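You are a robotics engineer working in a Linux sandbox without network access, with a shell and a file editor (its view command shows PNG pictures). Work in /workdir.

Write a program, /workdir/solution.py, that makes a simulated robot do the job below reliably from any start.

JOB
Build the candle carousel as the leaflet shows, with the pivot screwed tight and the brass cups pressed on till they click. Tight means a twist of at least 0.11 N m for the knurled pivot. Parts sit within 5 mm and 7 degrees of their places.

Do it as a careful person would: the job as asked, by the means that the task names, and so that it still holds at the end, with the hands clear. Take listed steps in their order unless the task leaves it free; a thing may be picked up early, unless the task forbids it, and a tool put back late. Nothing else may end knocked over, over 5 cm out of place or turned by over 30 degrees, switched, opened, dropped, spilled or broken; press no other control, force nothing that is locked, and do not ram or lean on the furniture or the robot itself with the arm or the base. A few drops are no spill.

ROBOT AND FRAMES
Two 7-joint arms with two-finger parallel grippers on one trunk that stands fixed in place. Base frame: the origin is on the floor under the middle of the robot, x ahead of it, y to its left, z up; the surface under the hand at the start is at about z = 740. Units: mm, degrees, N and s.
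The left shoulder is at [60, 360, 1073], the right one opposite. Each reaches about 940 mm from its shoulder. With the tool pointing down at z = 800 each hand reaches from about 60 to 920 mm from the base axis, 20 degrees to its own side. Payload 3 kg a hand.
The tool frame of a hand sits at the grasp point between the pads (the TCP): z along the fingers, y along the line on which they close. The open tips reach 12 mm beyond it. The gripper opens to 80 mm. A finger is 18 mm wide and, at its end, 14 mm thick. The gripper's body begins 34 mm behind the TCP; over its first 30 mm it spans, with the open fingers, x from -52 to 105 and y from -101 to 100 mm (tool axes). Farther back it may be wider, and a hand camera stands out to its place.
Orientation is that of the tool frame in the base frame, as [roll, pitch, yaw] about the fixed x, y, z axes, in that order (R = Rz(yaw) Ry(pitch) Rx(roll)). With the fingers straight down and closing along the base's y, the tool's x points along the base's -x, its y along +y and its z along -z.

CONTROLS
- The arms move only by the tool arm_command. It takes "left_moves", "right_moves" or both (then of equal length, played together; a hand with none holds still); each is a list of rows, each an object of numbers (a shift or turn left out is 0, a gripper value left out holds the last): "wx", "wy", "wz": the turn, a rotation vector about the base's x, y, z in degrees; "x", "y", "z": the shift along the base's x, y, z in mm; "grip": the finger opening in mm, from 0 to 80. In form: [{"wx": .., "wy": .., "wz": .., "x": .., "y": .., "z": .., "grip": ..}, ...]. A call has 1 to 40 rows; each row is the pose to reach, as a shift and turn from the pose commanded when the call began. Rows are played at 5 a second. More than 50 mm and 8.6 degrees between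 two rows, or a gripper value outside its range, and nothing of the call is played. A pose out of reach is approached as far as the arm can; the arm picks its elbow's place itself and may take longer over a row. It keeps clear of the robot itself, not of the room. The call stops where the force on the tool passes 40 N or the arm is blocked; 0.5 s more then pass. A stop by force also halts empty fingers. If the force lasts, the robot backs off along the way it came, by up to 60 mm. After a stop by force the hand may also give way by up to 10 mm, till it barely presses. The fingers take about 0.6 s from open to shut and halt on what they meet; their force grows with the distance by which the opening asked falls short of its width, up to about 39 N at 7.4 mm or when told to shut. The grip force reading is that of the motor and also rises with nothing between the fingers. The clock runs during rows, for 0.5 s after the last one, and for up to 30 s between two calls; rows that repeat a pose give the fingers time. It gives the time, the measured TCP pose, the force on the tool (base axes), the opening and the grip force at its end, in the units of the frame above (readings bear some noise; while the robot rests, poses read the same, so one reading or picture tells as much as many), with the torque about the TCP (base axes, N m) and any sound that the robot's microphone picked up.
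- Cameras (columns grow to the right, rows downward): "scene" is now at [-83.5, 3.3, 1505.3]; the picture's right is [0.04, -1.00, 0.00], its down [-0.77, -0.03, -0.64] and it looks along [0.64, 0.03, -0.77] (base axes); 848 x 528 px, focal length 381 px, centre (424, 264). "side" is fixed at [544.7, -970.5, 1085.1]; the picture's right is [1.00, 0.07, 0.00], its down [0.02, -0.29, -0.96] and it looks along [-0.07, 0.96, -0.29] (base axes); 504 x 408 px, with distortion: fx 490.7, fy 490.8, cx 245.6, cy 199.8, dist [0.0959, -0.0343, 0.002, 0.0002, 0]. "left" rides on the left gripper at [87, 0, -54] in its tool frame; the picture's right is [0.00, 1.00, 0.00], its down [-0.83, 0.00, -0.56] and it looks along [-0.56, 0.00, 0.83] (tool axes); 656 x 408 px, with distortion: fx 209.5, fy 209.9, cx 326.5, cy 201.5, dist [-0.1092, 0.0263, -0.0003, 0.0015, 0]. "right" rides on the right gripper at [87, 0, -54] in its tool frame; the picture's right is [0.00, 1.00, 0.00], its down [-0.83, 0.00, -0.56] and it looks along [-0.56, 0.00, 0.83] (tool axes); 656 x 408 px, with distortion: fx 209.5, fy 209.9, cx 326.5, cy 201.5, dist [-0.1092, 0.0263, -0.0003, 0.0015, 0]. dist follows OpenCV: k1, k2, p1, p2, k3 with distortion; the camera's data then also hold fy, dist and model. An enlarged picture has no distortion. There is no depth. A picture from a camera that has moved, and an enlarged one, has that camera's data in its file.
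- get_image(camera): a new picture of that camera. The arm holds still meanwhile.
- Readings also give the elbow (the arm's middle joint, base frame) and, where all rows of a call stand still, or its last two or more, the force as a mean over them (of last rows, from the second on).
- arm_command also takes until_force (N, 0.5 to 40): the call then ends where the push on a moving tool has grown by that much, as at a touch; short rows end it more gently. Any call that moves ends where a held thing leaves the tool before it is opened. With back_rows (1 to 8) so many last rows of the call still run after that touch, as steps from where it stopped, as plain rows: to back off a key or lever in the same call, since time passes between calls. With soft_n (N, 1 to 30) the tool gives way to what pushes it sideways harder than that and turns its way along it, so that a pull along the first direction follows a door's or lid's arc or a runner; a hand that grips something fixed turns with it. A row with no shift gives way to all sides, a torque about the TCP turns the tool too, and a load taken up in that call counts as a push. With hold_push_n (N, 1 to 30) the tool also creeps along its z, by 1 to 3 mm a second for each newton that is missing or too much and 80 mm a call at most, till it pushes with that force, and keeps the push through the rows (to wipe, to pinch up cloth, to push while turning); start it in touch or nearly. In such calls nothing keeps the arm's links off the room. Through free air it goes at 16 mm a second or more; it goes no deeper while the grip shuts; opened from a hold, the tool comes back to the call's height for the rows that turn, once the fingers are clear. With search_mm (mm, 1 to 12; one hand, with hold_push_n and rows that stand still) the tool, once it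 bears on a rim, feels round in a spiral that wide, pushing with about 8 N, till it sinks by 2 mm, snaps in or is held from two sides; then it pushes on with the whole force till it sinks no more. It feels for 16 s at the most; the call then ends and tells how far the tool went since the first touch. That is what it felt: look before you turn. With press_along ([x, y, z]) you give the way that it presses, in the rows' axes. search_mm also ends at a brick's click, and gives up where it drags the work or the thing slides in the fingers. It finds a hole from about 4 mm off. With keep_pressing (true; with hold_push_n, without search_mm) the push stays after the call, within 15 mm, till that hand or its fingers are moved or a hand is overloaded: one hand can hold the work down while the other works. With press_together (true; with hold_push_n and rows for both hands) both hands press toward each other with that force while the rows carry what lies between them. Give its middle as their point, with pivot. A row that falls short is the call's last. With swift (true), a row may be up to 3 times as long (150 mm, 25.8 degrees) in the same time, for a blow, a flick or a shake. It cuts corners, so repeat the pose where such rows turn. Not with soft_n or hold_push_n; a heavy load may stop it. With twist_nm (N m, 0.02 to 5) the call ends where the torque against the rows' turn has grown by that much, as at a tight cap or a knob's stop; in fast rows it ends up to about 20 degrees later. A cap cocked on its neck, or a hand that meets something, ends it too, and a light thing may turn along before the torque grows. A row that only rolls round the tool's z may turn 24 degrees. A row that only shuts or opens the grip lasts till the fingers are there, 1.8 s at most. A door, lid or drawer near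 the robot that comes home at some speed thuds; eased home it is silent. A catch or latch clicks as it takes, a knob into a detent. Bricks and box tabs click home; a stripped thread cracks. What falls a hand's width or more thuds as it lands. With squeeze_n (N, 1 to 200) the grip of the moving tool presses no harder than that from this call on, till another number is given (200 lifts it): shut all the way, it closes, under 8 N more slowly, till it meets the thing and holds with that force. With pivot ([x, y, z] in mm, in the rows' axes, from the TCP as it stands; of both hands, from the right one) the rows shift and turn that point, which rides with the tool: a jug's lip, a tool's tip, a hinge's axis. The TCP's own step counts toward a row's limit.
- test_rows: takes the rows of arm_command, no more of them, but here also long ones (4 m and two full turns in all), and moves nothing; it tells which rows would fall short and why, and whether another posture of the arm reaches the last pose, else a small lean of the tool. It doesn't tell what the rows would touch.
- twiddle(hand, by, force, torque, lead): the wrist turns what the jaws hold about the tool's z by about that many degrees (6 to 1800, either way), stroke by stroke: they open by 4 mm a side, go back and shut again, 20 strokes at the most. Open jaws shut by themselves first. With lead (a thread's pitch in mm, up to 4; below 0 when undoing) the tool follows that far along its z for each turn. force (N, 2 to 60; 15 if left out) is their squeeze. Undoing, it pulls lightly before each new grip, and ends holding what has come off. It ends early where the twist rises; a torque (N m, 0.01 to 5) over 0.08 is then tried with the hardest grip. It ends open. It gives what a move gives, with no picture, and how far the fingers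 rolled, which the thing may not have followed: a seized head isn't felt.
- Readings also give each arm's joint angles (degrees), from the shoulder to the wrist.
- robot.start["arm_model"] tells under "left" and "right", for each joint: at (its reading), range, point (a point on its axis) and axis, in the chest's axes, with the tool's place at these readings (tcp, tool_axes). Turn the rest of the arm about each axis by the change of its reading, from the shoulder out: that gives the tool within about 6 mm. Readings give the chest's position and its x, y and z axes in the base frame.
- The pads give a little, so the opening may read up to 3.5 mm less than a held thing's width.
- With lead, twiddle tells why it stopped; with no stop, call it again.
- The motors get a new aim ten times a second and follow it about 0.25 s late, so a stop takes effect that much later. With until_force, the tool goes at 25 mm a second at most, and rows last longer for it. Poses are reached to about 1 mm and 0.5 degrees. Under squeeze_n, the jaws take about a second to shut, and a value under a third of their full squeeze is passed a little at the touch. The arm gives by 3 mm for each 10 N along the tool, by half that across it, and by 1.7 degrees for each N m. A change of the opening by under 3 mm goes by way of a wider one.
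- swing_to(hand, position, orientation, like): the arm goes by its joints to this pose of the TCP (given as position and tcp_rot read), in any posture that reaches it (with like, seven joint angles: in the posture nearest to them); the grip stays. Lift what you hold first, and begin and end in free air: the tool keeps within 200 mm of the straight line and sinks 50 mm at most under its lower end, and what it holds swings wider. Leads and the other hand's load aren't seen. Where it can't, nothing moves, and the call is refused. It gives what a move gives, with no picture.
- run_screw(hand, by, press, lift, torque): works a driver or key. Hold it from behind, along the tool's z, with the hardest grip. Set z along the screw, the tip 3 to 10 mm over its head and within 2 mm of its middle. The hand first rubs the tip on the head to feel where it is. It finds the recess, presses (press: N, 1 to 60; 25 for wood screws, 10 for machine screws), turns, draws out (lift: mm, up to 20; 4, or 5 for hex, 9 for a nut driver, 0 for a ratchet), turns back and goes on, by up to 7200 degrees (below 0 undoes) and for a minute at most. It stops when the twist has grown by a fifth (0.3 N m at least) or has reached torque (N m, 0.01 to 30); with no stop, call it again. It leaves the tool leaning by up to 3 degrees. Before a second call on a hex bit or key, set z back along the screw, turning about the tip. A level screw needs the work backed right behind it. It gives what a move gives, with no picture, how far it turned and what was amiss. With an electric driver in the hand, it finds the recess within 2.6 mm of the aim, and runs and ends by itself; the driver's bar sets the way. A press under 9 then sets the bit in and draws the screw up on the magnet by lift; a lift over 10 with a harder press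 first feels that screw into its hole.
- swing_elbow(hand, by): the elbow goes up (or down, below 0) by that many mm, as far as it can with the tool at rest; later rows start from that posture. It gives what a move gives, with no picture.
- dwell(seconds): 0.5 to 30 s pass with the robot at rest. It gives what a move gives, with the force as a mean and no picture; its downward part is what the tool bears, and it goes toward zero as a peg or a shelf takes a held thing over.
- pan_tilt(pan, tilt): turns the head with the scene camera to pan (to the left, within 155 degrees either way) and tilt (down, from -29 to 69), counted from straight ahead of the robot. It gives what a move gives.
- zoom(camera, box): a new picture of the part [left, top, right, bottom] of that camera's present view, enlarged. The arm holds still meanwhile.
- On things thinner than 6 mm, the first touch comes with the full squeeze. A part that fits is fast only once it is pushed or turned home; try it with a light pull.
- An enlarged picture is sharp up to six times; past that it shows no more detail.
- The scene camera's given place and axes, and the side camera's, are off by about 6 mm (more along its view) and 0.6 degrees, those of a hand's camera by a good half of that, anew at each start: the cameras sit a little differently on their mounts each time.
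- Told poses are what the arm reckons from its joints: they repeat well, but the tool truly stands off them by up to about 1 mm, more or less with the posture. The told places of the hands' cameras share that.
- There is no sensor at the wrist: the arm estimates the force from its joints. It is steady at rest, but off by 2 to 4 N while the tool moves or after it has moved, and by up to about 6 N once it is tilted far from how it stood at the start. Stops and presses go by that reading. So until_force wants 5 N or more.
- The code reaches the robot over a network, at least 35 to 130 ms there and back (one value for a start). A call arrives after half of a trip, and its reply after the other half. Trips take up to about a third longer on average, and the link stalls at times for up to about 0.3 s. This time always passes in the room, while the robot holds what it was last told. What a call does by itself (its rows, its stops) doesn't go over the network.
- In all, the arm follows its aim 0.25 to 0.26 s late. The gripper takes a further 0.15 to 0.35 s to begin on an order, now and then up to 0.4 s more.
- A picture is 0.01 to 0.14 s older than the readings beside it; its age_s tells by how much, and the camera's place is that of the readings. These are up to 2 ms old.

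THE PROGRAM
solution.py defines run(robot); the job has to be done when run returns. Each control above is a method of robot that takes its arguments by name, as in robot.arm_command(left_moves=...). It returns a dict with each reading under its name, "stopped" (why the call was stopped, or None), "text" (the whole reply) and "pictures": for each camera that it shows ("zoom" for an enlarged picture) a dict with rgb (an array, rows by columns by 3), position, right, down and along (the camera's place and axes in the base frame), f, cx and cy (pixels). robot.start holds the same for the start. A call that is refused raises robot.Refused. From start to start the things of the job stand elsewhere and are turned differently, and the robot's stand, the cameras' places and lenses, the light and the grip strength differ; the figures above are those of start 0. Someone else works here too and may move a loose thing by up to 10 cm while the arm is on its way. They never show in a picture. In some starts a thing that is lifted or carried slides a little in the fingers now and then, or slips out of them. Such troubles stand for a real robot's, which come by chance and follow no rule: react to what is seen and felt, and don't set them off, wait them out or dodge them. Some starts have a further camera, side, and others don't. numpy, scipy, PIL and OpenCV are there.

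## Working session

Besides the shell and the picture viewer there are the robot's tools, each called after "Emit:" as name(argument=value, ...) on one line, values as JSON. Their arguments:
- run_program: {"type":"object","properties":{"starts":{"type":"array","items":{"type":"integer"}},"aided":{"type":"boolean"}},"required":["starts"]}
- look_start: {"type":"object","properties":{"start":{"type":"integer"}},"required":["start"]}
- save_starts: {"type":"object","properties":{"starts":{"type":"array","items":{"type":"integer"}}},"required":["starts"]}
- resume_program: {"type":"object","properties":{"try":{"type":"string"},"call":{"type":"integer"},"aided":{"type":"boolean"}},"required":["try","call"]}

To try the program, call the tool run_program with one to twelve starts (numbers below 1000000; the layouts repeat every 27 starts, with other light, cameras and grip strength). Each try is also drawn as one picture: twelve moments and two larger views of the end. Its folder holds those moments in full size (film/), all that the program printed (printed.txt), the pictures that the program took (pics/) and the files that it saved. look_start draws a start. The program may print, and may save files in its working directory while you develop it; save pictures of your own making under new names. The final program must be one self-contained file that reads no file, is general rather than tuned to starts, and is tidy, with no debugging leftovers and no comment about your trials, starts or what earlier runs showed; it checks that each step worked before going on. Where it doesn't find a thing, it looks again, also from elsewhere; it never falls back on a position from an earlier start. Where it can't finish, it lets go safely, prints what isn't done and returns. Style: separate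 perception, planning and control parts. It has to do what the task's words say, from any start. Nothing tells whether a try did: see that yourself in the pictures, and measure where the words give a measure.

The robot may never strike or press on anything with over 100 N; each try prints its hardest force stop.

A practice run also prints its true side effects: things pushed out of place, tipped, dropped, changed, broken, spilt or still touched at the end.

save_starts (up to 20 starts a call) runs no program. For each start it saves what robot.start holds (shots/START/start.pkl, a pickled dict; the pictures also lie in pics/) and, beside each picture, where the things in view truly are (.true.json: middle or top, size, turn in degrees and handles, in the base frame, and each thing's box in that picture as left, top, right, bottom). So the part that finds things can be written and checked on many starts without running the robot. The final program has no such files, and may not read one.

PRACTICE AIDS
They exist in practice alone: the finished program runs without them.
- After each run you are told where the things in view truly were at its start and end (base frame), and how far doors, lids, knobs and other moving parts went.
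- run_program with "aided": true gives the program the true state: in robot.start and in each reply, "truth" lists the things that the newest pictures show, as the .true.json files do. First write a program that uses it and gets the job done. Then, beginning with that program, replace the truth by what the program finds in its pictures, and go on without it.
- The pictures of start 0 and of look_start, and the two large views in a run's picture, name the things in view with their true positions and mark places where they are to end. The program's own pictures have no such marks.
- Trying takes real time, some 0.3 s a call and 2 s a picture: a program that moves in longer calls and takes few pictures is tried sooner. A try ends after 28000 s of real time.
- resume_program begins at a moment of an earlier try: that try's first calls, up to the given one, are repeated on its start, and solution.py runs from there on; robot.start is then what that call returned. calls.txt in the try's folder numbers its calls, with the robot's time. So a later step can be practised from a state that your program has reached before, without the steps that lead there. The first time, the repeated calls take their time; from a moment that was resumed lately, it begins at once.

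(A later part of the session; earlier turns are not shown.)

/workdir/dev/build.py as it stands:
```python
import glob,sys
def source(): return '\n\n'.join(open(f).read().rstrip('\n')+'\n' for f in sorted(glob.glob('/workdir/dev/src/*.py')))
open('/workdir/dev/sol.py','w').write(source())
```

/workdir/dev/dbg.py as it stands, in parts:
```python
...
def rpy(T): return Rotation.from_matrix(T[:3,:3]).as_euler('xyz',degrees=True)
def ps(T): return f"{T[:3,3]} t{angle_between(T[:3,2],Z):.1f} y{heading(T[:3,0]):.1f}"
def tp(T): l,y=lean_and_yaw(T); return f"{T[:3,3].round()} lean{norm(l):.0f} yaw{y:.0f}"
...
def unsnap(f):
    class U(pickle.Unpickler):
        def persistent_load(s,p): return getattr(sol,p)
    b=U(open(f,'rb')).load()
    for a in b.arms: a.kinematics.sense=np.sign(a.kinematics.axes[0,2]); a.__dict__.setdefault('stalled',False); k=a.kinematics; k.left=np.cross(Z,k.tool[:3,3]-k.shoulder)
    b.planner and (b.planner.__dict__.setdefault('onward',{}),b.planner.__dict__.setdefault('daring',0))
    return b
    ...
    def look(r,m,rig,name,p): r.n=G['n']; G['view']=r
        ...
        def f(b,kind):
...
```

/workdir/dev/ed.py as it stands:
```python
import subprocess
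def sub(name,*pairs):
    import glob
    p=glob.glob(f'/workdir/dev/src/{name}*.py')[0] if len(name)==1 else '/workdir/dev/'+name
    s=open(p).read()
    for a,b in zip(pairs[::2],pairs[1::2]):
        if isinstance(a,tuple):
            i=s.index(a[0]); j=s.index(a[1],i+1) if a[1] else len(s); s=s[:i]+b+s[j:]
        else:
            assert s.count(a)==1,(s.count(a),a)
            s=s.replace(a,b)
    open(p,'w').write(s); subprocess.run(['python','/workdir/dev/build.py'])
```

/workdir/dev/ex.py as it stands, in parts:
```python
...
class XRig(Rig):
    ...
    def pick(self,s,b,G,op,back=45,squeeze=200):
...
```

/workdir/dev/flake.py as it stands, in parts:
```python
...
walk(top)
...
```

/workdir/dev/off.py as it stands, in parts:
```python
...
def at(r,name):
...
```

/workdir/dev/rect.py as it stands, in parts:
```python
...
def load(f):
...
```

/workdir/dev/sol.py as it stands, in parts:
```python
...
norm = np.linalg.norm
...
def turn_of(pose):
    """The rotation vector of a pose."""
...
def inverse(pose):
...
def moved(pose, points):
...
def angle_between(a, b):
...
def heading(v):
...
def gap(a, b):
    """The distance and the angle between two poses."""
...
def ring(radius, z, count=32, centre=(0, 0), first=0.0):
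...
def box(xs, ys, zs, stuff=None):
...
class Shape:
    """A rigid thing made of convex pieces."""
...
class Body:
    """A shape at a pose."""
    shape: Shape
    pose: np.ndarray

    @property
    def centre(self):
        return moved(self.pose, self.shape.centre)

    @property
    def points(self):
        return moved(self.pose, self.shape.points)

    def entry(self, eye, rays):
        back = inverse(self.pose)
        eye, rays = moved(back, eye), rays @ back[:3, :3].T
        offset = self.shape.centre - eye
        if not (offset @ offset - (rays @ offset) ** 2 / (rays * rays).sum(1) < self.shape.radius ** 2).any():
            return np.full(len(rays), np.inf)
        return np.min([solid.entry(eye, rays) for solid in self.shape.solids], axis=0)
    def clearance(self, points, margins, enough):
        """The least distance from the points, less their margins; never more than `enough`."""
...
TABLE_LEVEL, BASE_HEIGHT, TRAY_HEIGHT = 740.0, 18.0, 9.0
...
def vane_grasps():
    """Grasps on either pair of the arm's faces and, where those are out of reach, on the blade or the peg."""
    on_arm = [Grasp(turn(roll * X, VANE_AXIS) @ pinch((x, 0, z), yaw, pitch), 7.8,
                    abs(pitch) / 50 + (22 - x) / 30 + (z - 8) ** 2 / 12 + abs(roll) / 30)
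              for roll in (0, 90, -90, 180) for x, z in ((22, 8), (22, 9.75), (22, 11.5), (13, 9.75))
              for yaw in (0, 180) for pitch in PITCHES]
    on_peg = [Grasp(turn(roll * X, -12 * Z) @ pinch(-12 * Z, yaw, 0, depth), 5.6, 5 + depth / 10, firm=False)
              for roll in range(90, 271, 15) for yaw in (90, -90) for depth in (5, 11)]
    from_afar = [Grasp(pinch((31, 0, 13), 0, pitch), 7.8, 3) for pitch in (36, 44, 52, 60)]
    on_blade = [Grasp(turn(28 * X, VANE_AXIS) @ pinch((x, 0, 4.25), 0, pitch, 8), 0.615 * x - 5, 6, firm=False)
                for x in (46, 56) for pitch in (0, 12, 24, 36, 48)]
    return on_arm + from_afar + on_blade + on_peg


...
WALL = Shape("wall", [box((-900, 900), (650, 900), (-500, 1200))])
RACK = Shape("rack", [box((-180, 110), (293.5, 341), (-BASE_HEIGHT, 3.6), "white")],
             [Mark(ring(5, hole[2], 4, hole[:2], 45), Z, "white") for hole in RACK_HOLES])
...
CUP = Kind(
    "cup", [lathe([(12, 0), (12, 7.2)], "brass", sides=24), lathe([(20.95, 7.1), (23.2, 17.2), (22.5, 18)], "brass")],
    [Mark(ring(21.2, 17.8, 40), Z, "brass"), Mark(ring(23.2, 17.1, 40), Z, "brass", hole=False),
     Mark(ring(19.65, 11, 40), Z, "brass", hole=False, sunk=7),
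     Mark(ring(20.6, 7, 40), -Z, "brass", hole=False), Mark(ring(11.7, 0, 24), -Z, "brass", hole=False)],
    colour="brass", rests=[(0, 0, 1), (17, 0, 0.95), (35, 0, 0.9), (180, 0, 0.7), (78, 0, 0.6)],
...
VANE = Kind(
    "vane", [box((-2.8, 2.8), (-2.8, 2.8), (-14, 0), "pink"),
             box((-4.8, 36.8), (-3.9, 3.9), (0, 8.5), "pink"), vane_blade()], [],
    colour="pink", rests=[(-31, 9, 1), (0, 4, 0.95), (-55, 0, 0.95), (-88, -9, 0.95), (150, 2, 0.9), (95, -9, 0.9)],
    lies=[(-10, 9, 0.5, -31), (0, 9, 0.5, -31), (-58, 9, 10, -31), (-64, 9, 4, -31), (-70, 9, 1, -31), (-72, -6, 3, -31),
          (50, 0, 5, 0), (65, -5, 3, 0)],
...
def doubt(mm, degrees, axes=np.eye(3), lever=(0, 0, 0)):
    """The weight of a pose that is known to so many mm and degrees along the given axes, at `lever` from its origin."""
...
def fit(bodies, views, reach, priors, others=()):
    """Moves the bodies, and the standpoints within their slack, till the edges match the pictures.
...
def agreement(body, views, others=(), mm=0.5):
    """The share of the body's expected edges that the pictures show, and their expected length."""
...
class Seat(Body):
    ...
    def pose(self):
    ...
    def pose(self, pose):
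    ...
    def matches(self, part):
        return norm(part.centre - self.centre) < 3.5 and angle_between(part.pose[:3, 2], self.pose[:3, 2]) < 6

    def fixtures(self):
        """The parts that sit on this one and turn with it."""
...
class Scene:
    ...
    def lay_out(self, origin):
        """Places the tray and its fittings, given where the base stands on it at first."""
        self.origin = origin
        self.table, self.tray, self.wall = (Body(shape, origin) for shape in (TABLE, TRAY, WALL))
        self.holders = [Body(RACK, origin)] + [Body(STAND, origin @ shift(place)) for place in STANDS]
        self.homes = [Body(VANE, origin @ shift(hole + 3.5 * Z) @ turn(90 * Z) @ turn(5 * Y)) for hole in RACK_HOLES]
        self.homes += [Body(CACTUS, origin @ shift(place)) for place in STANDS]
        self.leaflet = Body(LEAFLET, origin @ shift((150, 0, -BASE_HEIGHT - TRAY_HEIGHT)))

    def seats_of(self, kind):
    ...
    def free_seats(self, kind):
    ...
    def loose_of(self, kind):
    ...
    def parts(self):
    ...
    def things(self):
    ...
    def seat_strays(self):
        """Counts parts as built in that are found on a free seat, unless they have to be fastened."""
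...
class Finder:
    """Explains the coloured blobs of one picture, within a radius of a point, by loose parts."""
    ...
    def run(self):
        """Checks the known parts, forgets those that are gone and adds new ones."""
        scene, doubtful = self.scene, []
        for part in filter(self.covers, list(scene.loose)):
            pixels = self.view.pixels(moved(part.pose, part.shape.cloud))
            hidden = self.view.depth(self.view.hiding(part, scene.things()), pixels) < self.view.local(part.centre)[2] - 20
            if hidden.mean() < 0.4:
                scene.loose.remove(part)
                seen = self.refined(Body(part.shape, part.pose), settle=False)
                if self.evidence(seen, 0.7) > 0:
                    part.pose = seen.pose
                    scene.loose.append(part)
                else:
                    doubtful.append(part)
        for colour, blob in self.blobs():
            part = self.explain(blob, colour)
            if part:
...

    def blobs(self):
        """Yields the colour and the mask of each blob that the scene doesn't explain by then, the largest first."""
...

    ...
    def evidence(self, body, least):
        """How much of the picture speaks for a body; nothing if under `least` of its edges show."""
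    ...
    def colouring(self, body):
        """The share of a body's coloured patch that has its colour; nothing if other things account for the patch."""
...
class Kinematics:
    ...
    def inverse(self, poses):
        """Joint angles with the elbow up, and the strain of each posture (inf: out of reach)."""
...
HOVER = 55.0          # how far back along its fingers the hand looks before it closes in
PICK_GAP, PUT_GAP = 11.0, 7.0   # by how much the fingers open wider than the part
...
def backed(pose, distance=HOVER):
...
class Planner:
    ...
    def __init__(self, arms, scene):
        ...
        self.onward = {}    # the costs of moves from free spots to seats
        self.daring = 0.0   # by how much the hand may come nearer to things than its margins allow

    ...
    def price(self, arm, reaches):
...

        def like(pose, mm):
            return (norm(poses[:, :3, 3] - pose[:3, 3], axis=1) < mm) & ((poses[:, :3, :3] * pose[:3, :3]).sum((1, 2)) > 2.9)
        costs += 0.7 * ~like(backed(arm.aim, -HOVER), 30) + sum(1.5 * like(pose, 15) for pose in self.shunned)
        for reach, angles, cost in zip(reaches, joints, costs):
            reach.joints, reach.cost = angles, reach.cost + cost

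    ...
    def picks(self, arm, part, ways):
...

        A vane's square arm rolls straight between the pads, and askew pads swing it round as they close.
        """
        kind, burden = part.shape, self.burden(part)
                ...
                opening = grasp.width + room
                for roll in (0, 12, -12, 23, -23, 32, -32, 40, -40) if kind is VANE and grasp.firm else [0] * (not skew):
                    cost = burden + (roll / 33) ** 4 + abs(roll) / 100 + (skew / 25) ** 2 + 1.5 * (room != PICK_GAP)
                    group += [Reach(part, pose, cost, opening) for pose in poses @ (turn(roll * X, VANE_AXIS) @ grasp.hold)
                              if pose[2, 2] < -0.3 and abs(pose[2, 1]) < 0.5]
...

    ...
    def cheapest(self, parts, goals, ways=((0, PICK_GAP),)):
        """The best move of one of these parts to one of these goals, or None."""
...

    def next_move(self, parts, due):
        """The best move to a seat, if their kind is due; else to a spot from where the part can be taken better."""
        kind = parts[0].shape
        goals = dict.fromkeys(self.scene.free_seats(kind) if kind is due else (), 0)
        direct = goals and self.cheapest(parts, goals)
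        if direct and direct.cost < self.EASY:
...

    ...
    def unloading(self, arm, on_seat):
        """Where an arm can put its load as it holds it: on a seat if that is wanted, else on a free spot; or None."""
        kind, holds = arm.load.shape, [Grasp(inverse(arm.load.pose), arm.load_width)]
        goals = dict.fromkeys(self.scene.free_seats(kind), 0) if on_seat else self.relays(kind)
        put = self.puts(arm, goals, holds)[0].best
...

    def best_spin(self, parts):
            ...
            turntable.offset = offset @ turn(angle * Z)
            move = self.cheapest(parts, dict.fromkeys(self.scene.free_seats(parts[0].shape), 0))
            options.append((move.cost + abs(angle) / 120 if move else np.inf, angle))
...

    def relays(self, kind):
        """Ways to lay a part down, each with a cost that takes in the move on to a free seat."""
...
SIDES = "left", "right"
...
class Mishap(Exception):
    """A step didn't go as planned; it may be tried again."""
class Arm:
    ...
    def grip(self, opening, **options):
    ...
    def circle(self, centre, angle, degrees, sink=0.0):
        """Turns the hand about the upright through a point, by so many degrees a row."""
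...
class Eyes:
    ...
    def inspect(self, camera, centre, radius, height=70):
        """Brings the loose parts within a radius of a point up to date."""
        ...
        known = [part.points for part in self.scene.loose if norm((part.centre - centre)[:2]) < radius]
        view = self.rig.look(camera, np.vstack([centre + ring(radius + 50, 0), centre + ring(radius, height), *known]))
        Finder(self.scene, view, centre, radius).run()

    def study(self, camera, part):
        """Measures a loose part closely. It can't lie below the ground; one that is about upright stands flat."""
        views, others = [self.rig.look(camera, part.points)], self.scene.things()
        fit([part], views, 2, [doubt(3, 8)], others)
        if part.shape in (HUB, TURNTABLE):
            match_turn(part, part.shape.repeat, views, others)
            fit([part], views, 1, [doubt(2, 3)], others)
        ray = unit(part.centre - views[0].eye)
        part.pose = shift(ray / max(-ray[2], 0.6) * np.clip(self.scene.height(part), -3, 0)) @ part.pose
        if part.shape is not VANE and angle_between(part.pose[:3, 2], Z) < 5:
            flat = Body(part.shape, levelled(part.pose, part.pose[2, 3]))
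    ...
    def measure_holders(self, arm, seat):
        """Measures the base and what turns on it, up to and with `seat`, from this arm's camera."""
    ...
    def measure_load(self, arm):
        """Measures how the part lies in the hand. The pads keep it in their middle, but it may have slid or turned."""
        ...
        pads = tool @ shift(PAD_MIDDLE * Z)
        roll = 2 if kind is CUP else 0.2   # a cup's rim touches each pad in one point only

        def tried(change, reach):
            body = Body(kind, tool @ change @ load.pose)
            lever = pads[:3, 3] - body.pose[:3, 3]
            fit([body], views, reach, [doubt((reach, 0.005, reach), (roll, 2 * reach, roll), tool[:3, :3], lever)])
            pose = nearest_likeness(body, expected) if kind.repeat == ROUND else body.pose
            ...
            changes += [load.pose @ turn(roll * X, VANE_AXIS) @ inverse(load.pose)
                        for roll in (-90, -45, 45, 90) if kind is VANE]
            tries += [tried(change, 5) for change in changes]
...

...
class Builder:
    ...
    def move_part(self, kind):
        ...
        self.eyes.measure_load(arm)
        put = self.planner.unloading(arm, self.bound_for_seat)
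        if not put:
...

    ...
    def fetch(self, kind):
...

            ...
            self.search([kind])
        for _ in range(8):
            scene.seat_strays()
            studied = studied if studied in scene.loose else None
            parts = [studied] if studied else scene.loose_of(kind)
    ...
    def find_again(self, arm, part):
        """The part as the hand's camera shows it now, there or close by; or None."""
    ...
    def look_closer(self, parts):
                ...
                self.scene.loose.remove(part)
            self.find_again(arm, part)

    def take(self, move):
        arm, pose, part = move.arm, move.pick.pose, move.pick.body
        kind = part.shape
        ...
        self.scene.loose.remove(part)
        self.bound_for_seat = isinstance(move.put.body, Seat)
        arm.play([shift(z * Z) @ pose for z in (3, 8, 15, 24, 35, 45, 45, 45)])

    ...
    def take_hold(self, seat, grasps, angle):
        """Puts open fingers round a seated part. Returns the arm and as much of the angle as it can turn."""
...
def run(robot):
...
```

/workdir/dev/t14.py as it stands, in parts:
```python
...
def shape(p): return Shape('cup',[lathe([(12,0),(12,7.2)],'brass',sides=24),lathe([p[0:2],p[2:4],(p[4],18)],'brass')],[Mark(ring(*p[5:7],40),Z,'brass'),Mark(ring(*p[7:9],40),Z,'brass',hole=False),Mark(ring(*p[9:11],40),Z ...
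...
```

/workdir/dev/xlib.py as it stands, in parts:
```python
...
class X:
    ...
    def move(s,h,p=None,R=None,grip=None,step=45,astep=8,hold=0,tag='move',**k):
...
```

```bash
cd /workdir/dev; cat > e1.py <<'F'
from ed import sub
sub('b','''RACK = Shape("rack", [box((-180, 110), (293.5, 341), (-BASE_HEIGHT, 3.6), "white")],''',
'''RACK = Shape("rack", [box((-179, 109), ys, (-BASE_HEIGHT, 3.6), "white") for ys in ((293, 317), (337.5, 341.7))],''',
'''((22, 8), (22, 9.75), (22, 11.5), (13, 9.75))''','''((22, 8), (22, 9.75), (22, 11.5), (13, 9.75), (4, 9.75))''')
sub('d','''        return norm(part.centre - self.centre) < 3.5 and angle_between(part.pose[:3, 2], self.pose[:3, 2]) < 6
''','''        """Whether a part sits here. A vane droops in its hole, and more so till the hub is balanced."""
        return (gap(part.pose, self.pose)[0] < 3 and norm(part.centre - self.centre) < 8
                and angle_between(part.pose[:3, 2], self.pose[:3, 2]) < (10 if self.shape is VANE else 6))

    def imbalance(self):
        """How lopsided the hub is with a vane here, counted in vanes."""
        vanes = {self, *self.holder.fixtures()} if self.shape is VANE else ()
        return norm(sum(vane.place[:3, 0] for vane in vanes))
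''',
'''                    doubtful.append(part)
        for colour, blob''','''                    doubtful.append(part)
        scene.loose += [part for part in map(self.stray_on, scene.seats) if part]
        for colour, blob''',
'''    def blobs(self):''','''    def stray_on(self, seat):
        """The part that has stayed on a seat that counts as free, or has fallen onto it; or None."""
        if seat.filled or not seat.holder.filled or self.colouring(seat) < 0.6:
            return None
        part = Body(seat.shape, seat.pose)
        fit([part], [self.view], 4, [doubt(1, 3)], self.scene.things())
        return part if seat.matches(part) and self.evidence(part, 0.6) > 1.5 else None

    def blobs(self):''')
sub('h','''        view = self.rig.look(camera, np.vstack([centre + ring(radius + 50, 0), centre + ring(radius, height), *known]))
        Finder(self.scene, view, centre, radius).run()
''','''        view = self.rig.look(camera, np.vstack([centre + ring(radius + 50, 0), centre + ring(radius, height), *known]))
        Finder(self.scene, view, centre, radius).run()
        self.scene.seat_strays()
        if camera in SIDES and self.scene.rack.clearance(centre[None], np.zeros(1), 60) < 60:
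            self.measure_rack([view])

    def measure_rack(self, views):
        rack = Body(RACK, self.scene.origin)
        others = [thing for thing in self.scene.things() if thing is not self.scene.rack]
        fit([rack], views, 4, [doubt((2, 1.5, 0.3), (0.01, 0.01, 0.3))], others)
        if agreement(rack, views, others)[0] > 0.6:
            self.scene.rack.pose = rack.pose
''',
'''        roll = 2 if kind is CUP else 0.2   # a cup's rim touches each pad in one point only
''','''        roll = 2 if kind is CUP else 0.2 if arm.snug else 10   # a cup's rim touches each pad in one point only
''',
'''for roll in (-90, -45, 45, 90) if kind is VANE]''','''for roll in (-90, -50, -30, 30, 50, 90) if kind is VANE]''')
sub('d','''        self.holders = [Body(RACK, origin)] + [''','''        self.rack = Body(RACK, origin)
        self.holders = [self.rack] + [''')
sub('g','''    @property
    def askew(self):''','''    @property
    def snug(self):
        """Whether the pads lie flat on the load; else they have caught it by its edges."""
        return self.opening < self.load_width + 0.9

    @property
    def askew(self):''')
sub('f','''        self.daring = 0.0 ''','''        self.resolve = 1.0  # how much the pose is favoured that the hand is lined up for
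        self.daring = 0.0 ''',
'''        costs += 0.7 * ~like(backed(arm.aim, -HOVER), 30) + sum(1.5 * like(pose, 15) for pose in self.shunned)
''','''        costs += 0.7 * (1 - self.resolve * like(backed(arm.aim, -HOVER), 30, 18))
        costs += sum(1.5 * like(pose, 15, 18) + 1.0 * like(pose, 6, 180) for pose in self.shunned)
''',
('''        def like(pose, mm):''','''        costs += 0.7'''),'''        def like(pose, mm, degrees):
            cosines = ((poses[:, :3, :3] * pose[:3, :3]).sum((1, 2)) - 0.999) / 2
            return (norm(poses[:, :3, 3] - pose[:3, 3], axis=1) < mm) & (cosines > np.cos(np.radians(degrees)))
''',
'''        A vane's square arm rolls straight between the pads, and askew pads swing it round as they close.
''','''        A vane's square arm rolls straight between the pads from up to 22 degrees; from more it is likely to jam
        and has to be laid down again. Askew pads swing it round as they close.
''',
'''(0, 12, -12, 23, -23, 32, -32, 40, -40)''','''(0, 11, -11, 22, -22, 33, -33, 44, -44)''',
'''                    cost = burden + (roll / 33) ** 4 + abs(roll) / 100 + (skew / 25) ** 2 + 1.5 * (room != PICK_GAP)
''','''                    cost = burden + (roll / 25) ** 2 + 3 * (abs(roll) > 22) + (skew / 25) ** 2 + 1.5 * (room != PICK_GAP)
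''',
'''        goals = dict.fromkeys(self.scene.free_seats(kind) if kind is due else (), 0)
''','''        goals = self.seats(kind) if kind is due else {}
''',
'''        goals = dict.fromkeys(self.scene.free_seats(kind), 0) if on_seat else self.relays(kind)''','''        goals = self.seats(kind) if on_seat else self.relays(kind)''',
'''self.cheapest(parts, dict.fromkeys(self.scene.free_seats(parts[0].shape), 0))''','''self.cheapest(parts, self.seats(parts[0].shape))''',
'''    def next_move(self, parts, due):''','''    def seats(self, kind):
        """The free seats for a kind, each with a cost for tipping the hub."""
        return {seat: 1.5 * seat.imbalance() ** 2 - 1 * (kind is VANE) for seat in self.scene.free_seats(kind)}

    def next_move(self, parts, due):''')
sub('i','''        for _ in range(8):
            scene.seat_strays()
''','''        for looks in range(8):
            planner.resolve = max(1.0, 2.0 * (looks - 1))
''',
'''        self.bound_for_seat = isinstance(move.put.body, Seat)
''','''        self.bound_for_seat, self.planner.resolve = isinstance(move.put.body, Seat), 1.0
''',
'''self.planner.unloading(arm, self.bound_for_seat)''','''self.planner.unloading(arm, self.bound_for_seat and arm.snug)''',
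'''            self.find_again(arm, part)
            raise Mishap(f"the {kind.name} doesn't sit right")
        print''','''            self.find_again(arm, part)
        if not seat.filled:
            raise Mishap(f"the {kind.name} doesn't sit right")
        print''')
sub('dbg.py',"b.planner.__dict__.setdefault('daring',0))","b.planner.__dict__.setdefault('daring',0),b.planner.__dict__.setdefault('resolve',1),b.scene.__dict__.setdefault('rack',b.scene.holders[0]))")
F
python e1.py; python flake.py | head -3
cat > t17.py <<'F'
from off import *
b=at('027_start10','624_inspect'); t=time.time(); b.eyes.inspect(*b.eyes.args); print(time.time()-t,[(p.shape.name,p.centre) for p in b.scene.loose],len(b.scene.free_seats(VANE)))
for r,n in(('027_start8',657),('027_start10',717)):
    b=at(r,f'{n}_load'); arm=next(a for a in b.arms if a.load); m=arm.load.pose; b.eyes.measure_load(arm); print(turn_of(arm.load.pose@inverse(m)),agreement(Body(VANE,arm.pose@arm.load.pose),b.views,(),.35))
    p=b.planner.unloading(arm,False); print(p and (tp(p.pose),rpy(p.body.pose),p.cost))
b=at('027_start10','784_inspect'); b.eyes.inspect(*b.eyes.args); print(ps(b.scene.rack.pose)); p=b.scene.loose_of(VANE)[0]; b.eyes.study('left',p)
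m=b.planner.next_move([p],VANE); print(m.cost,tp(m.pick.pose),m.pick.opening,m.grasp.hold[:3,3],isinstance(m.put.body,Seat))
for r,n in(('027_start8',651),('027_start10',711)):
    b=at(r,f'{n}_inspect'); a=b.eyes.args; b.eyes.inspect(*a); p=min(b.scene.loose_of(VANE),key=lambda p:norm(p.centre-a[1])); b.eyes.study(a[0],p)
    m=b.planner.next_move([p],VANE); print(rpy(p.pose),m.cost,tp(m.pick.pose),m.pick.opening,m.pick.cost,m.grasp.hold[:3,3],isinstance(m.put.body,Seat))
F
python t17.py
```

```text
unused __post_init__
long lines [396, 610, 629, 863, 910, 928, 960, 1124, 1125, 1241, 1308, 1309, 1310, 1332, 1433, 1439, 1452, 1626, 1821, 1878, 2158, 2214]
1.6167612075805664 [('vane', array([384.5, 256.1, 754.6])), ('vane', array([377. ,  -9.9, 749.4])), ('vane', array([656.8, 365.4, 750.8])), ('vane', array([521.8, 292.7, 771.4])), ('vane', array([512.1,   4.3, 785. ]))] 5
[0. 0. 0.] (np.float64(0.07185620899819554), np.float64(189.06045973424062))
('[ 550. -124.  776.] lean13 yaw-134', array([ -10.,    9., -135.]), np.float64(5.827000997849524))
[-30.7   0.    0.2] (np.float64(0.9790428560411228), np.float64(204.3484066150268))
('[429. 111. 775.] lean22 yaw89', array([-10.,   9., -90.]), np.float64(4.562068529463322))
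[583.3 -60.3 766.7] t0.0 y0.0
6.175082260939826 [384. 287. 773.] lean41 yaw-90 18.8 [14.3  0.  12.7] True
[-52.9   1.6 -24.2] 7.463318815062431 [494. 506. 761.] lean20 yaw-24 18.8 5.81595488463944 [22.  0. 13.] True
[-28.2   4.3 -74.8] 2.48383328169698 [373.  15. 764.] lean10 yaw106 18.8 2.195430731564822 [21.3  0.  12.9] True
```

```bash
cd /workdir/dev; cat > t17.py <<'F'
from off import *
b=at('027_start10','624_inspect'); sc=b.scene; c=b.eyes.args[1]; c=np.r_[c[:2],749]; v=b.rig.look('right',c[None]); f=Finder(sc,v,c,150)
for s in sc.free_seats(VANE):
    p=Body(VANE,s.pose); fit([p],[v],4,[doubt(1,3)],sc.things()); print(s.centre,f.colouring(s),np.array(gap(p.pose,s.pose)),f.evidence(p,.6),agreement(p,[v],sc.things()))
print(sc.seats_of(HUB)[0].offset)
F
python t17.py; python sh.py 027_start8 653 658 027_start10 625
```

```text
[ 561.4 -122.6  928.4] 0.0 [0.5 1.4] 0 (np.float64(0.04306802918680418), np.float64(292.10631703042407))
[ 624.5 -104.5  928.1] 0.0 [1.3 0.9] 0 (np.float64(0.06036771583056649), np.float64(221.18902049951353))
[640.2 -40.8 927.4] 0.0 [0.7 0.9] 0 (np.float64(0.07583848958627118), np.float64(291.09431487520595))
[530.  -13.5 927.4] 0.8638203 [3.6 8.2] 6.996086124454775 (np.float64(0.9652640738718722), np.float64(205.69281253488674))
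[514.2 -77.1 928.1] 0.0 [0.3 0.4] 0 (np.float64(0.02620430181078064), np.float64(252.32234450111798))
[[  1.    0.   -0.   -0.7]
 [ -0.    1.   -0.   -0.5]
 [  0.    0.    1.  128. ]
 [  0.    0.    0.    1. ]]
```

View /workdir/v/a.png

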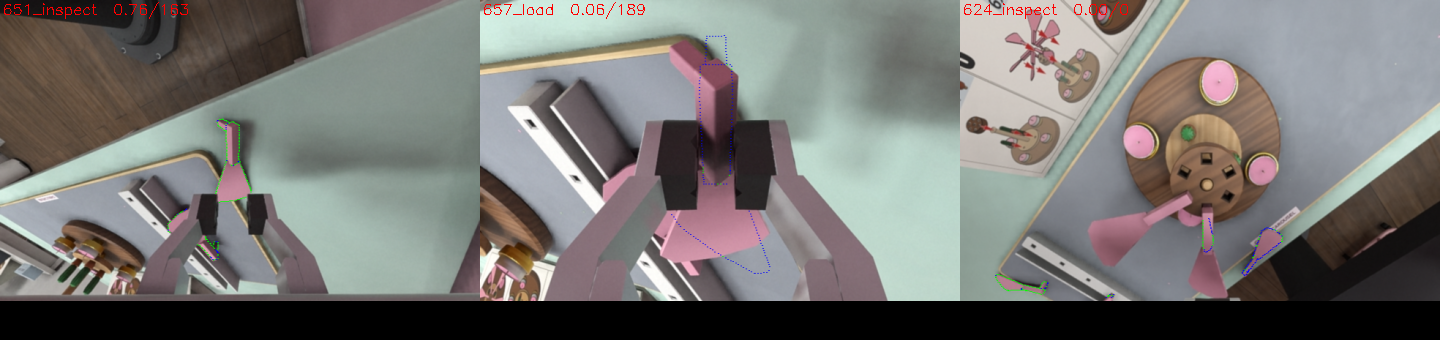

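```bash
cd /workdir/dev; cat > e1.py <<'F'
from ed import sub
sub('d','''        return part if seat.matches(part) and self.evidence(part, 0.6) > 1.5 else None''','''        return part if self.evidence(part, 0.65) > 2 else None''',
('''        return (gap(part.pose, self.pose)[0] < 3''','''    def imbalance'''),'''        mm, degrees = (4.5, 10) if self.shape is VANE else (3, 6)
        return (gap(part.pose, self.pose)[0] < mm and norm(part.centre - self.centre) < 2 * mm
                and angle_between(part.pose[:3, 2], self.pose[:3, 2]) < degrees)

''')
sub('h',('''        roll = 2 if kind is CUP''','''
        def tried'''),'''        across, roll = (0.005, 0.2) if arm.snug else (1, 10)
        if kind is CUP:   # its rim touches each pad in one point only
            roll = max(roll, 2)
''','(reach, 0.005, reach)','(reach, across, reach)')
F
python e1.py
cat > t17.py <<'F'
from off import *
b=at('027_start10','624_inspect'); t=time.time(); b.eyes.inspect(*b.eyes.args); print(time.time()-t,[(p.shape.name,p.centre) for p in b.scene.loose],len(b.scene.free_seats(VANE)))
for r,n in(('027_start8',657),('027_start10',717)):
    b=at(r,f'{n}_load'); arm=next(a for a in b.arms if a.load); m=arm.load.pose; b.eyes.measure_load(arm); print(turn_of(arm.load.pose@inverse(m)),agreement(Body(VANE,arm.pose@arm.load.pose),b.views,(),.35))
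F
python t17.py; grep -h ' load ' ../runs/027*/log.txt | awk '{k=$5; w=substr($6,2)+0; n[k]++; if($7<0.7) b[k]++; if(!(k in lo)||w<lo[k]) lo[k]=w; if(w>hi[k]) hi[k]=w} END {for(k in n) print k,n[k],b[k]+0,lo[k],hi[k]}'; python t15.py 027_start6 027_start8 027_start9 027_start10 | cut -c1-330
```

```text
0.2768094539642334 [('vane', array([384.5, 256.1, 754.6])), ('vane', array([377. ,  -9.9, 749.4])), ('vane', array([656.8, 365.4, 750.8])), ('vane', array([521.8, 292.7, 771.4]))] 4
[37.9 -1.9  0.9] (np.float64(0.9197394367224836), np.float64(165.09905199687893))
[-30.9   0.    0.1] (np.float64(0.9788672503907931), np.float64(203.19249981012325))
vane 109 17 6.7 10.2
cactus 36 0 14.6 15.2
tealight 49 0 36 37
hub 12 0 55 55.5
turntable 12 0 7.2 7.4
cup 48 4 44.4 45.5
pivot 12 0 5.5 5.8
027_start6 -34.0/-0.4 -34.0/0.1 -41.0/0.2 -48.0/-0.0 -55.0/-0.0 -57.0/0.2 -58.0/-0.8 -59.0/-1.3 -59.0/-2.3 
    left [630.  87. 783.] lean38 yaw-102 25.4 27.0 [-2.4, 0.5, -1.2] [-0.  -1.4  0.1]
027_start8 137.0/-0.8 136.0/-0.4 130.0/-0.8 123.0/-0.9 116.0/-1.1 112.0/-1.5 112.0/-3.6 
    right [680.  42. 783.] lean38 yaw168 24.7 41.4 [-1.1, -3.1, 1.9] [ 0.7 -0.2 -0.5]
027_start9 1.0/0.0 1.0/-0.0 -6.0/-0.0 -6.0/0.0 -6.0/-0.2 -6.0/-0.4 -13.0/-0.4 -19.0/-0.3 -23.0/-0.3 -23.0/-1.9 
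    left [680. -60. 784.] lean38 yaw176 24.1 20.8 [-2.6, 1.4, 2.1] [-0.2 -0.3  0.1]
027_start10 179.0/-0.9 179.0/-0.7 171.0/-1.2 164.0/-1.1 158.0/-1.5 156.0/-1.6 155.0/-1.5 154.0/-2.7 153.0/-3.6 153.0/-4.4 153.0/-4.3 151.0/-4.9 152.0/-5.3 152.0/-6.4 151.0/-6.1 145.0/-6.0 145.0/-12.5 
    right [579. -59. 782.] lean38 yaw32 23.7 24.6 [3.2, -0.5, -0.4] [ 0.3 -0.3 -0.4]
```

```bash
cd /workdir/dev; cat > e1.py <<'F'
from ed import sub
sub('i',('''        pivot, base = self.scene.seats_of(PIVOT)[0], self.scene.base
''','''                        self.tight = True'''),'''        pivot, base = self.scene.seats_of(PIVOT)[0], self.scene.base
        drags = []
        for _ in range(8):
            arm, angle = self.take_hold(pivot, KNOB_GRASPS, -10 * JERK)
            try:
                arm.grip(0, squeeze_n=200)
                self.eyes.measure_holders(arm, base)
                narrowest = arm.opening
                for _ in range(int(-angle / JERK)):
                    before = base.pose
                    arm.circle(moved(arm.aim, PAD_MIDDLE * Z), -JERK, JERK)
                    self.eyes.measure_holders(arm, base)
                    narrowest = min(narrowest, arm.opening)
                    drags.append(-heading((inverse(before) @ base.pose)[:3, 0]))
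                    if drags[-1] > 1.5 or sum(drags[-6:]) > 4 or arm.opening > narrowest + 1.3:
''')
F
python e1.py
```

```text
(no output)
```

Emit:
run_program(starts=[12,13,14,16,24,5], aided=true)

```text
start 12: the program ran to its end; ended at 1038 s after 754 calls; force stops 0; side effects: none; picture: runs/028_start12/film.png
truly, at the start (base frame, mm): carousel turntable middle [783.0, 190.0, 823.0], turned -90.0 degrees; wooden cactus figure middle [571.0, -381.0, 775.0], turned 18.0 degrees; wooden cactus figure middle [556.0, -85.0, 775.0], turned -141.0 degrees; wooden cactus figure middle [691.0, -464.0, 766.0], turned -122.0 degrees; round pink tealight middle [681.0, -525.0, 748.0], turned -82.0 degrees; round pink tealight middle [705.0, -323.0, 757.0], turned -22.0 degrees; round pink tealight middle [524.0, -276.0, 753.0], turned -12.0 degrees; round pink tealight middle [609.0, -213.0, 757.0], turned 55.0 degrees; vane hub middle [579.0, 215.0, 757.0], turned -111.0 degrees; pink vane middle [568.0, 342.0, 771.0], turned 90.0 degrees; pink vane middle [620.0, 342.0, 771.0], turned 90.0 degrees; pink vane middle [672.0, 342.0, 771.0], turned 90.0 degrees; pink vane middle [724.0, 342.0, 771.0], turned 90.0 degrees; pink vane middle [776.0, 342.0, 771.0], turned 90.0 degrees; pink vane middle [870.0, 404.0, 751.0], turned 65.0 degrees; knurled pivot middle [547.0, 2.0, 788.0], turned 96.0 degrees
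truly, at the end (base frame, mm): carousel turntable middle [732.0, -11.0, 857.0], turned 132.0 degrees; wooden cactus figure middle [765.0, -22.0, 809.0], turned 75.0 degrees; wooden cactus figure middle [706.0, -34.0, 809.0], turned 129.0 degrees; wooden cactus figure middle [726.0, 23.0, 809.0], turned 143.0 degrees; round pink tealight middle [775.0, -83.0, 786.0], turned -37.0 degrees; round pink tealight middle [661.0, -54.0, 786.0], turned 8.0 degrees; round pink tealight middle [689.0, 60.0, 786.0], turned 19.0 degrees; round pink tealight middle [803.0, 32.0, 786.0], turned 54.0 degrees; vane hub middle [733.0, -11.0, 919.0], turned -111.0 degrees; pink vane middle [757.0, 50.0, 926.0], turned 69.0 degrees; pink vane middle [709.0, -73.0, 926.0], turned -111.0 degrees; pink vane middle [668.0, -21.0, 926.0], turned -171.0 degrees; pink vane middle [774.0, -63.0, 926.0], turned -51.0 degrees; pink vane middle [692.0, 40.0, 926.0], turned 129.0 degrees; pink vane middle [798.0, -1.0, 926.0], turned 9.0 degrees; knurled pivot middle [732.0, -11.0, 806.0], turned 66.0 degrees
213 the pivot is tight
1038 the carousel is built
real 1498 cpu 188

start 13: the program ran to its end; ended at 1116 s after 750 calls; force stops 0; side effects: none; picture: runs/028_start13/film.png
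truly, at the start (base frame, mm): carousel turntable middle [783.0, 290.0, 823.0], turned -90.0 degrees; wooden cactus figure middle [599.0, -186.0, 775.0], turned -149.0 degrees; wooden cactus figure middle [528.0, -151.0, 766.0], turned -71.0 degrees; wooden cactus figure middle [622.0, -351.0, 766.0], turned -169.0 degrees; round pink tealight middle [565.0, -337.0, 757.0], turned 162.0 degrees; round pink tealight middle [753.0, -158.0, 757.0], turned 159.0 degrees; round pink tealight middle [550.0, 3.0, 757.0], turned 36.0 degrees; round pink tealight middle [885.0, -216.0, 748.0], turned 84.0 degrees; vane hub middle [532.0, 141.0, 756.0], turned -146.0 degrees; pink vane middle [530.0, 313.0, 751.0], turned -80.0 degrees; pink vane middle [591.0, 518.0, 751.0], turned 63.0 degrees; pink vane middle [663.0, 321.0, 755.0], turned -108.0 degrees; pink vane middle [724.0, 442.0, 771.0], turned 90.0 degrees; pink vane middle [776.0, 442.0, 771.0], turned 90.0 degrees; pink vane middle [828.0, 442.0, 771.0], turned 90.0 degrees; knurled pivot middle [518.0, 479.0, 779.0], turned 27.0 degrees
truly, at the end (base frame, mm): carousel turntable middle [733.0, 90.0, 857.0], turned 144.0 degrees; wooden cactus figure middle [767.0, 86.0, 809.0], turned -119.0 degrees; wooden cactus figure middle [712.0, 61.0, 809.0], turned -162.0 degrees; wooden cactus figure middle [718.0, 122.0, 809.0], turned 12.0 degrees; round pink tealight middle [666.0, 38.0, 786.0], turned -163.0 degrees; round pink tealight middle [783.0, 24.0, 786.0], turned -157.0 degrees; round pink tealight middle [681.0, 154.0, 786.0], turned 65.0 degrees; round pink tealight middle [798.0, 140.0, 786.0], turned 129.0 degrees; vane hub middle [733.0, 89.0, 919.0], turned -98.0 degrees; pink vane middle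 [741.0, 155.0, 926.0], turned 82.0 degrees; pink vane middle [724.0, 24.0, 926.0], turned -98.0 degrees; pink vane middle [680.0, 129.0, 926.0], turned 142.0 degrees; pink vane middle [793.0, 115.0, 926.0], turned 22.0 degrees; pink vane middle [785.0, 49.0, 926.0], turned -38.0 degrees; pink vane middle [672.0, 64.0, 926.0], turned -158.0 degrees; knurled pivot middle [732.0, 89.0, 806.0], turned -24.0 degrees
209 the pivot is tight
1116 the carousel is built
real 1458 cpu 213

start 14: the program ran to its end; ended at 993 s after 752 calls; force stops 0; side effects: none; picture: runs/028_start14/film.png
truly, at the start (base frame, mm): carousel turntable middle [644.0, 102.0, 823.0], turned 42.0 degrees; wooden cactus figure middle [568.0, -469.0, 775.0], turned -66.0 degrees; wooden cactus figure middle [442.0, -263.0, 775.0], turned -77.0 degrees; wooden cactus figure middle [734.0, -468.0, 775.0], turned 38.0 degrees; round pink tealight middle [635.0, -506.0, 757.0], turned 114.0 degrees; round pink tealight middle [652.0, -346.0, 757.0], turned -177.0 degrees; round pink tealight middle [443.0, -507.0, 757.0], turned -115.0 degrees; round pink tealight middle [803.0, -354.0, 748.0], turned 87.0 degrees; vane hub middle [447.0, -150.0, 757.0], turned 69.0 degrees; pink vane middle [420.0, 102.0, 749.0], turned -87.0 degrees; pink vane middle [520.0, 242.0, 771.0], turned 90.0 degrees; pink vane middle [449.0, 327.0, 747.0], turned -176.0 degrees; pink vane middle [624.0, 242.0, 771.0], turned 90.0 degrees; pink vane middle [796.0, 162.0, 751.0], turned -23.0 degrees; pink vane middle [801.0, 260.0, 751.0], turned 157.0 degrees; knurled pivot middle [527.0, 104.0, 788.0], turned 92.0 degrees
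truly, at the end (base frame, mm): carousel turntable middle [633.0, -109.0, 857.0], turned 143.0 degrees; wooden cactus figure middle [667.0, -113.0, 809.0], turned 36.0 degrees; wooden cactus figure middle [612.0, -137.0, 809.0], turned -152.0 degrees; wooden cactus figure middle [619.0, -77.0, 809.0], turned -56.0 degrees; round pink tealight middle [689.0, -171.0, 786.0], turned 159.0 degrees; round pink tealight middle [571.0, -165.0, 786.0], turned -147.0 degrees; round pink tealight middle [577.0, -48.0, 786.0], turned -55.0 degrees; round pink tealight middle [694.0, -54.0, 786.0], turned 118.0 degrees; vane hub middle [633.0, -109.0, 919.0], turned 81.0 degrees; pink vane middle [571.0, -133.0, 926.0], turned -159.0 degrees; pink vane middle [684.0, -151.0, 926.0], turned -39.0 degrees; pink vane middle [582.0, -67.0, 926.0], turned 141.0 degrees; pink vane middle [644.0, -44.0, 926.0], turned 81.0 degrees; pink vane middle [694.0, -85.0, 926.0], turned 21.0 degrees; pink vane middle [623.0, -174.0, 926.0], turned -99.0 degrees; knurled pivot middle [632.0, -110.0, 806.0], turned 59.0 degrees
213 the pivot is tight
702 trying again: the left arm stopped: stopped in row 5 (left hand): the arm was blocked; the commanded pose is now the measured one
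939 trying again: the left arm stopped: stopped in row 5 (left hand): the arm was blocked (forearm on something outside); the commanded pose is now the me
941 trying again: the left arm stopped: stopped in row 2 (left hand): the arm was blocked (forearm on something outside); the commanded pose is now the me
942 trying again: the left arm stopped: stopped in row 2 (left hand): the arm was blocked (forearm on something outside); the commanded pose is now the me
944 trying again: the left arm stopped: stopped in row 2 (left hand): the arm was blocked (forearm on something outside); the commanded pose is now the me
946 trying again: the left arm stopped: stopped in row 3 (left hand): the arm was blocked (forearm on something outside); the commanded pose is now the me
993 the carousel is built
real 1446 cpu 170

start 16: the program ran to its end; ended at 990 s after 739 calls; force stops 0; side effects: none; picture: runs/028_start16/film.png
truly, at the start (base frame, mm): carousel turntable middle [683.0, 240.0, 823.0], turned -90.0 degrees; wooden cactus figure middle [603.0, -266.0, 775.0], turned -96.0 degrees; wooden cactus figure middle [649.0, -338.0, 775.0], turned 147.0 degrees; wooden cactus figure middle [655.0, -292.0, 775.0], turned 99.0 degrees; round pink tealight middle [498.0, -371.0, 757.0], turned -54.0 degrees; round pink tealight middle [422.0, -276.0, 752.0], turned 42.0 degrees; round pink tealight middle [429.0, -61.0, 754.0], turned 52.0 degrees; round pink tealight middle [767.0, -329.0, 754.0], turned -1.0 degrees; vane hub middle [569.0, 266.0, 757.0], turned -19.0 degrees; pink vane middle [462.0, 458.0, 751.0], turned 8.0 degrees; pink vane middle [447.0, 251.0, 751.0], turned 5.0 degrees; pink vane middle [572.0, 392.0, 771.0], turned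 90.0 degrees; pink vane middle [822.0, 380.0, 746.0], turned -132.0 degrees; pink vane middle [676.0, 392.0, 771.0], turned 90.0 degrees; pink vane middle [728.0, 392.0, 771.0], turned 90.0 degrees; knurled pivot middle [415.0, 161.0, 779.0], turned -103.0 degrees
truly, at the end (base frame, mm): carousel turntable middle [633.0, 42.0, 857.0], turned 146.0 degrees; wooden cactus figure middle [667.0, 39.0, 809.0], turned -50.0 degrees; wooden cactus figure middle [613.0, 13.0, 809.0], turned 102.0 degrees; wooden cactus figure middle [618.0, 73.0, 809.0], turned -81.0 degrees; round pink tealight middle [570.0, -13.0, 786.0], turned -9.0 degrees; round pink tealight middle [578.0, 104.0, 786.0], turned 99.0 degrees; round pink tealight middle [695.0, 96.0, 786.0], turned 126.0 degrees; round pink tealight middle [687.0, -21.0, 786.0], turned 44.0 degrees; vane hub middle [633.0, 41.0, 919.0], turned -34.0 degrees; pink vane middle [629.0, -24.0, 926.0], turned -94.0 degrees; pink vane middle [578.0, 78.0, 926.0], turned 146.0 degrees; pink vane middle [692.0, 71.0, 926.0], turned 26.0 degrees; pink vane middle [637.0, 107.0, 926.0], turned 86.0 degrees; pink vane middle [574.0, 12.0, 926.0], turned -154.0 degrees; pink vane middle [687.0, 5.0, 926.0], turned -34.0 degrees; knurled pivot middle [632.0, 41.0, 806.0], turned -107.0 degrees
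206 the pivot is tight
990 the carousel is built
real 1385 cpu 172

start 24: the program ran to its end; ended at 1008 s after 765 calls; force stops 0; side effects: none; picture: runs/028_start24/film.png
truly, at the start (base frame, mm): carousel turntable middle [683.0, 240.0, 823.0], turned -90.0 degrees; wooden cactus figure middle [744.0, -282.0, 775.0], turned 136.0 degrees; wooden cactus figure middle [473.0, -267.0, 775.0], turned -149.0 degrees; wooden cactus figure middle [529.0, -427.0, 766.0], turned 59.0 degrees; round pink tealight middle [649.0, -314.0, 757.0], turned 12.0 degrees; round pink tealight middle [617.0, -447.0, 748.0], turned -90.0 degrees; round pink tealight middle [853.0, -298.0, 748.0], turned -99.0 degrees; round pink tealight middle [550.0, -371.0, 757.0], turned -117.0 degrees; vane hub middle [532.0, 278.0, 757.0], turned 136.0 degrees; pink vane middle [603.0, 499.0, 746.0], turned -8.0 degrees; pink vane middle [520.0, 392.0, 771.0], turned 90.0 degrees; pink vane middle [445.0, 461.0, 751.0], turned 99.0 degrees; pink vane middle [624.0, 392.0, 771.0], turned 90.0 degrees; pink vane middle [676.0, 392.0, 771.0], turned 90.0 degrees; pink vane middle [806.0, 360.0, 746.0], turned -64.0 degrees; knurled pivot middle [417.0, 208.0, 779.0], turned -131.0 degrees
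truly, at the end (base frame, mm): carousel turntable middle [631.0, 42.0, 857.0], turned 26.0 degrees; wooden cactus figure middle [666.0, 40.0, 809.0], turned -46.0 degrees; wooden cactus figure middle [616.0, 73.0, 809.0], turned 34.0 degrees; wooden cactus figure middle [612.0, 14.0, 809.0], turned 15.0 degrees; round pink tealight middle [689.0, -17.0, 786.0], turned 58.0 degrees; round pink tealight middle [572.0, -15.0, 786.0], turned -30.0 degrees; round pink tealight middle [692.0, 100.0, 786.0], turned -69.0 degrees; round pink tealight middle [574.0, 103.0, 786.0], turned -72.0 degrees; vane hub middle [632.0, 42.0, 919.0], turned 146.0 degrees; pink vane middle [572.0, 13.0, 926.0], turned -154.0 degrees; pink vane middle [691.0, 70.0, 926.0], turned 26.0 degrees; pink vane middle [577.0, 79.0, 926.0], turned 146.0 degrees; pink vane middle [637.0, 107.0, 926.0], turned 86.0 degrees; pink vane middle [627.0, -24.0, 926.0], turned -94.0 degrees; pink vane middle [686.0, 5.0, 926.0], turned -34.0 degrees; knurled pivot middle [631.0, 42.0, 806.0], turned -133.0 degrees
207 the pivot is tight
1008 the carousel is built
real 1466 cpu 176

start 5: the program ran to its end; ended at 1237 s after 831 calls; force stops 0; side effects: carousel vane is still touched; picture: runs/028_start5/film.png
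truly, at the start (base frame, mm): carousel turntable middle [683.0, 240.0, 823.0], turned -90.0 degrees; wooden cactus figure middle [744.0, -250.0, 758.0], turned 59.0 degrees; wooden cactus figure middle [581.0, -248.0, 775.0], turned -9.0 degrees; wooden cactus figure middle [774.0, -229.0, 766.0], turned 62.0 degrees; round pink tealight middle [698.0, -377.0, 757.0], turned 5.0 degrees; round pink tealight middle [647.0, -227.0, 757.0], turned 77.0 degrees; round pink tealight middle [767.0, -334.0, 754.0], turned 164.0 degrees; round pink tealight middle [613.0, -331.0, 757.0], turned -36.0 degrees; vane hub middle [564.0, 255.0, 757.0], turned 17.0 degrees; pink vane middle [432.0, 242.0, 751.0], turned 42.0 degrees; pink vane middle [441.0, 436.0, 756.0], turned 87.0 degrees; pink vane middle [590.0, 488.0, 751.0], turned 82.0 degrees; pink vane middle [819.0, 396.0, 746.0], turned 177.0 degrees; pink vane middle [692.0, 419.0, 762.0], turned -142.0 degrees; pink vane middle [802.0, 327.0, 751.0], turned 173.0 degrees; knurled pivot middle [445.0, 52.0, 788.0], turned -94.0 degrees
truly, at the end (base frame, mm): carousel turntable middle [633.0, 42.0, 857.0], turned 145.0 degrees; wooden cactus figure middle [668.0, 39.0, 809.0], turned 165.0 degrees; wooden cactus figure middle [613.0, 14.0, 809.0], turned -54.0 degrees; wooden cactus figure middle [618.0, 74.0, 809.0], turned -29.0 degrees; round pink tealight middle [580.0, 106.0, 786.0], turned 52.0 degrees; round pink tealight middle [686.0, -21.0, 786.0], turned 92.0 degrees; round pink tealight middle [697.0, 96.0, 786.0], turned -150.0 degrees; round pink tealight middle [569.0, -10.0, 786.0], turned -6.0 degrees; vane hub middle [633.0, 42.0, 919.0], turned 24.0 degrees; pink vane middle [693.0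, 69.0, 926.0], turned 24.0 degrees; pink vane middle [626.0, -23.0, 926.0], turned -96.0 degrees; pink vane middle [686.0, 3.0, 926.0], turned -36.0 degrees; pink vane middle [573.0, 16.0, 926.0], turned -156.0 degrees; pink vane middle [580.0, 81.0, 926.0], turned 144.0 degrees; pink vane middle [360.0, -358.0, 1223.0], turned 179.0 degrees; knurled pivot middle [633.0, 42.0, 806.0], turned -85.0 degrees
199 the pivot is tight
950 trying again: the vane doesn't go onto its seat
1224 trying again: there is no place for the vane as it is held
1224 trying again: there is no place for the vane as it is held
1224 trying again: there is no place for the vane as it is held
1224 trying again: there is no place for the vane as it is held
1224 trying again: there is no place for the vane as it is held
1224 trying again: there is no place for the vane as it is held
1224 trying again: there is no place for the vane as it is held
1224 giving up: there is no place for the vane as it is held
1237 not done: 1 x vane
real 1792 cpu 360
```

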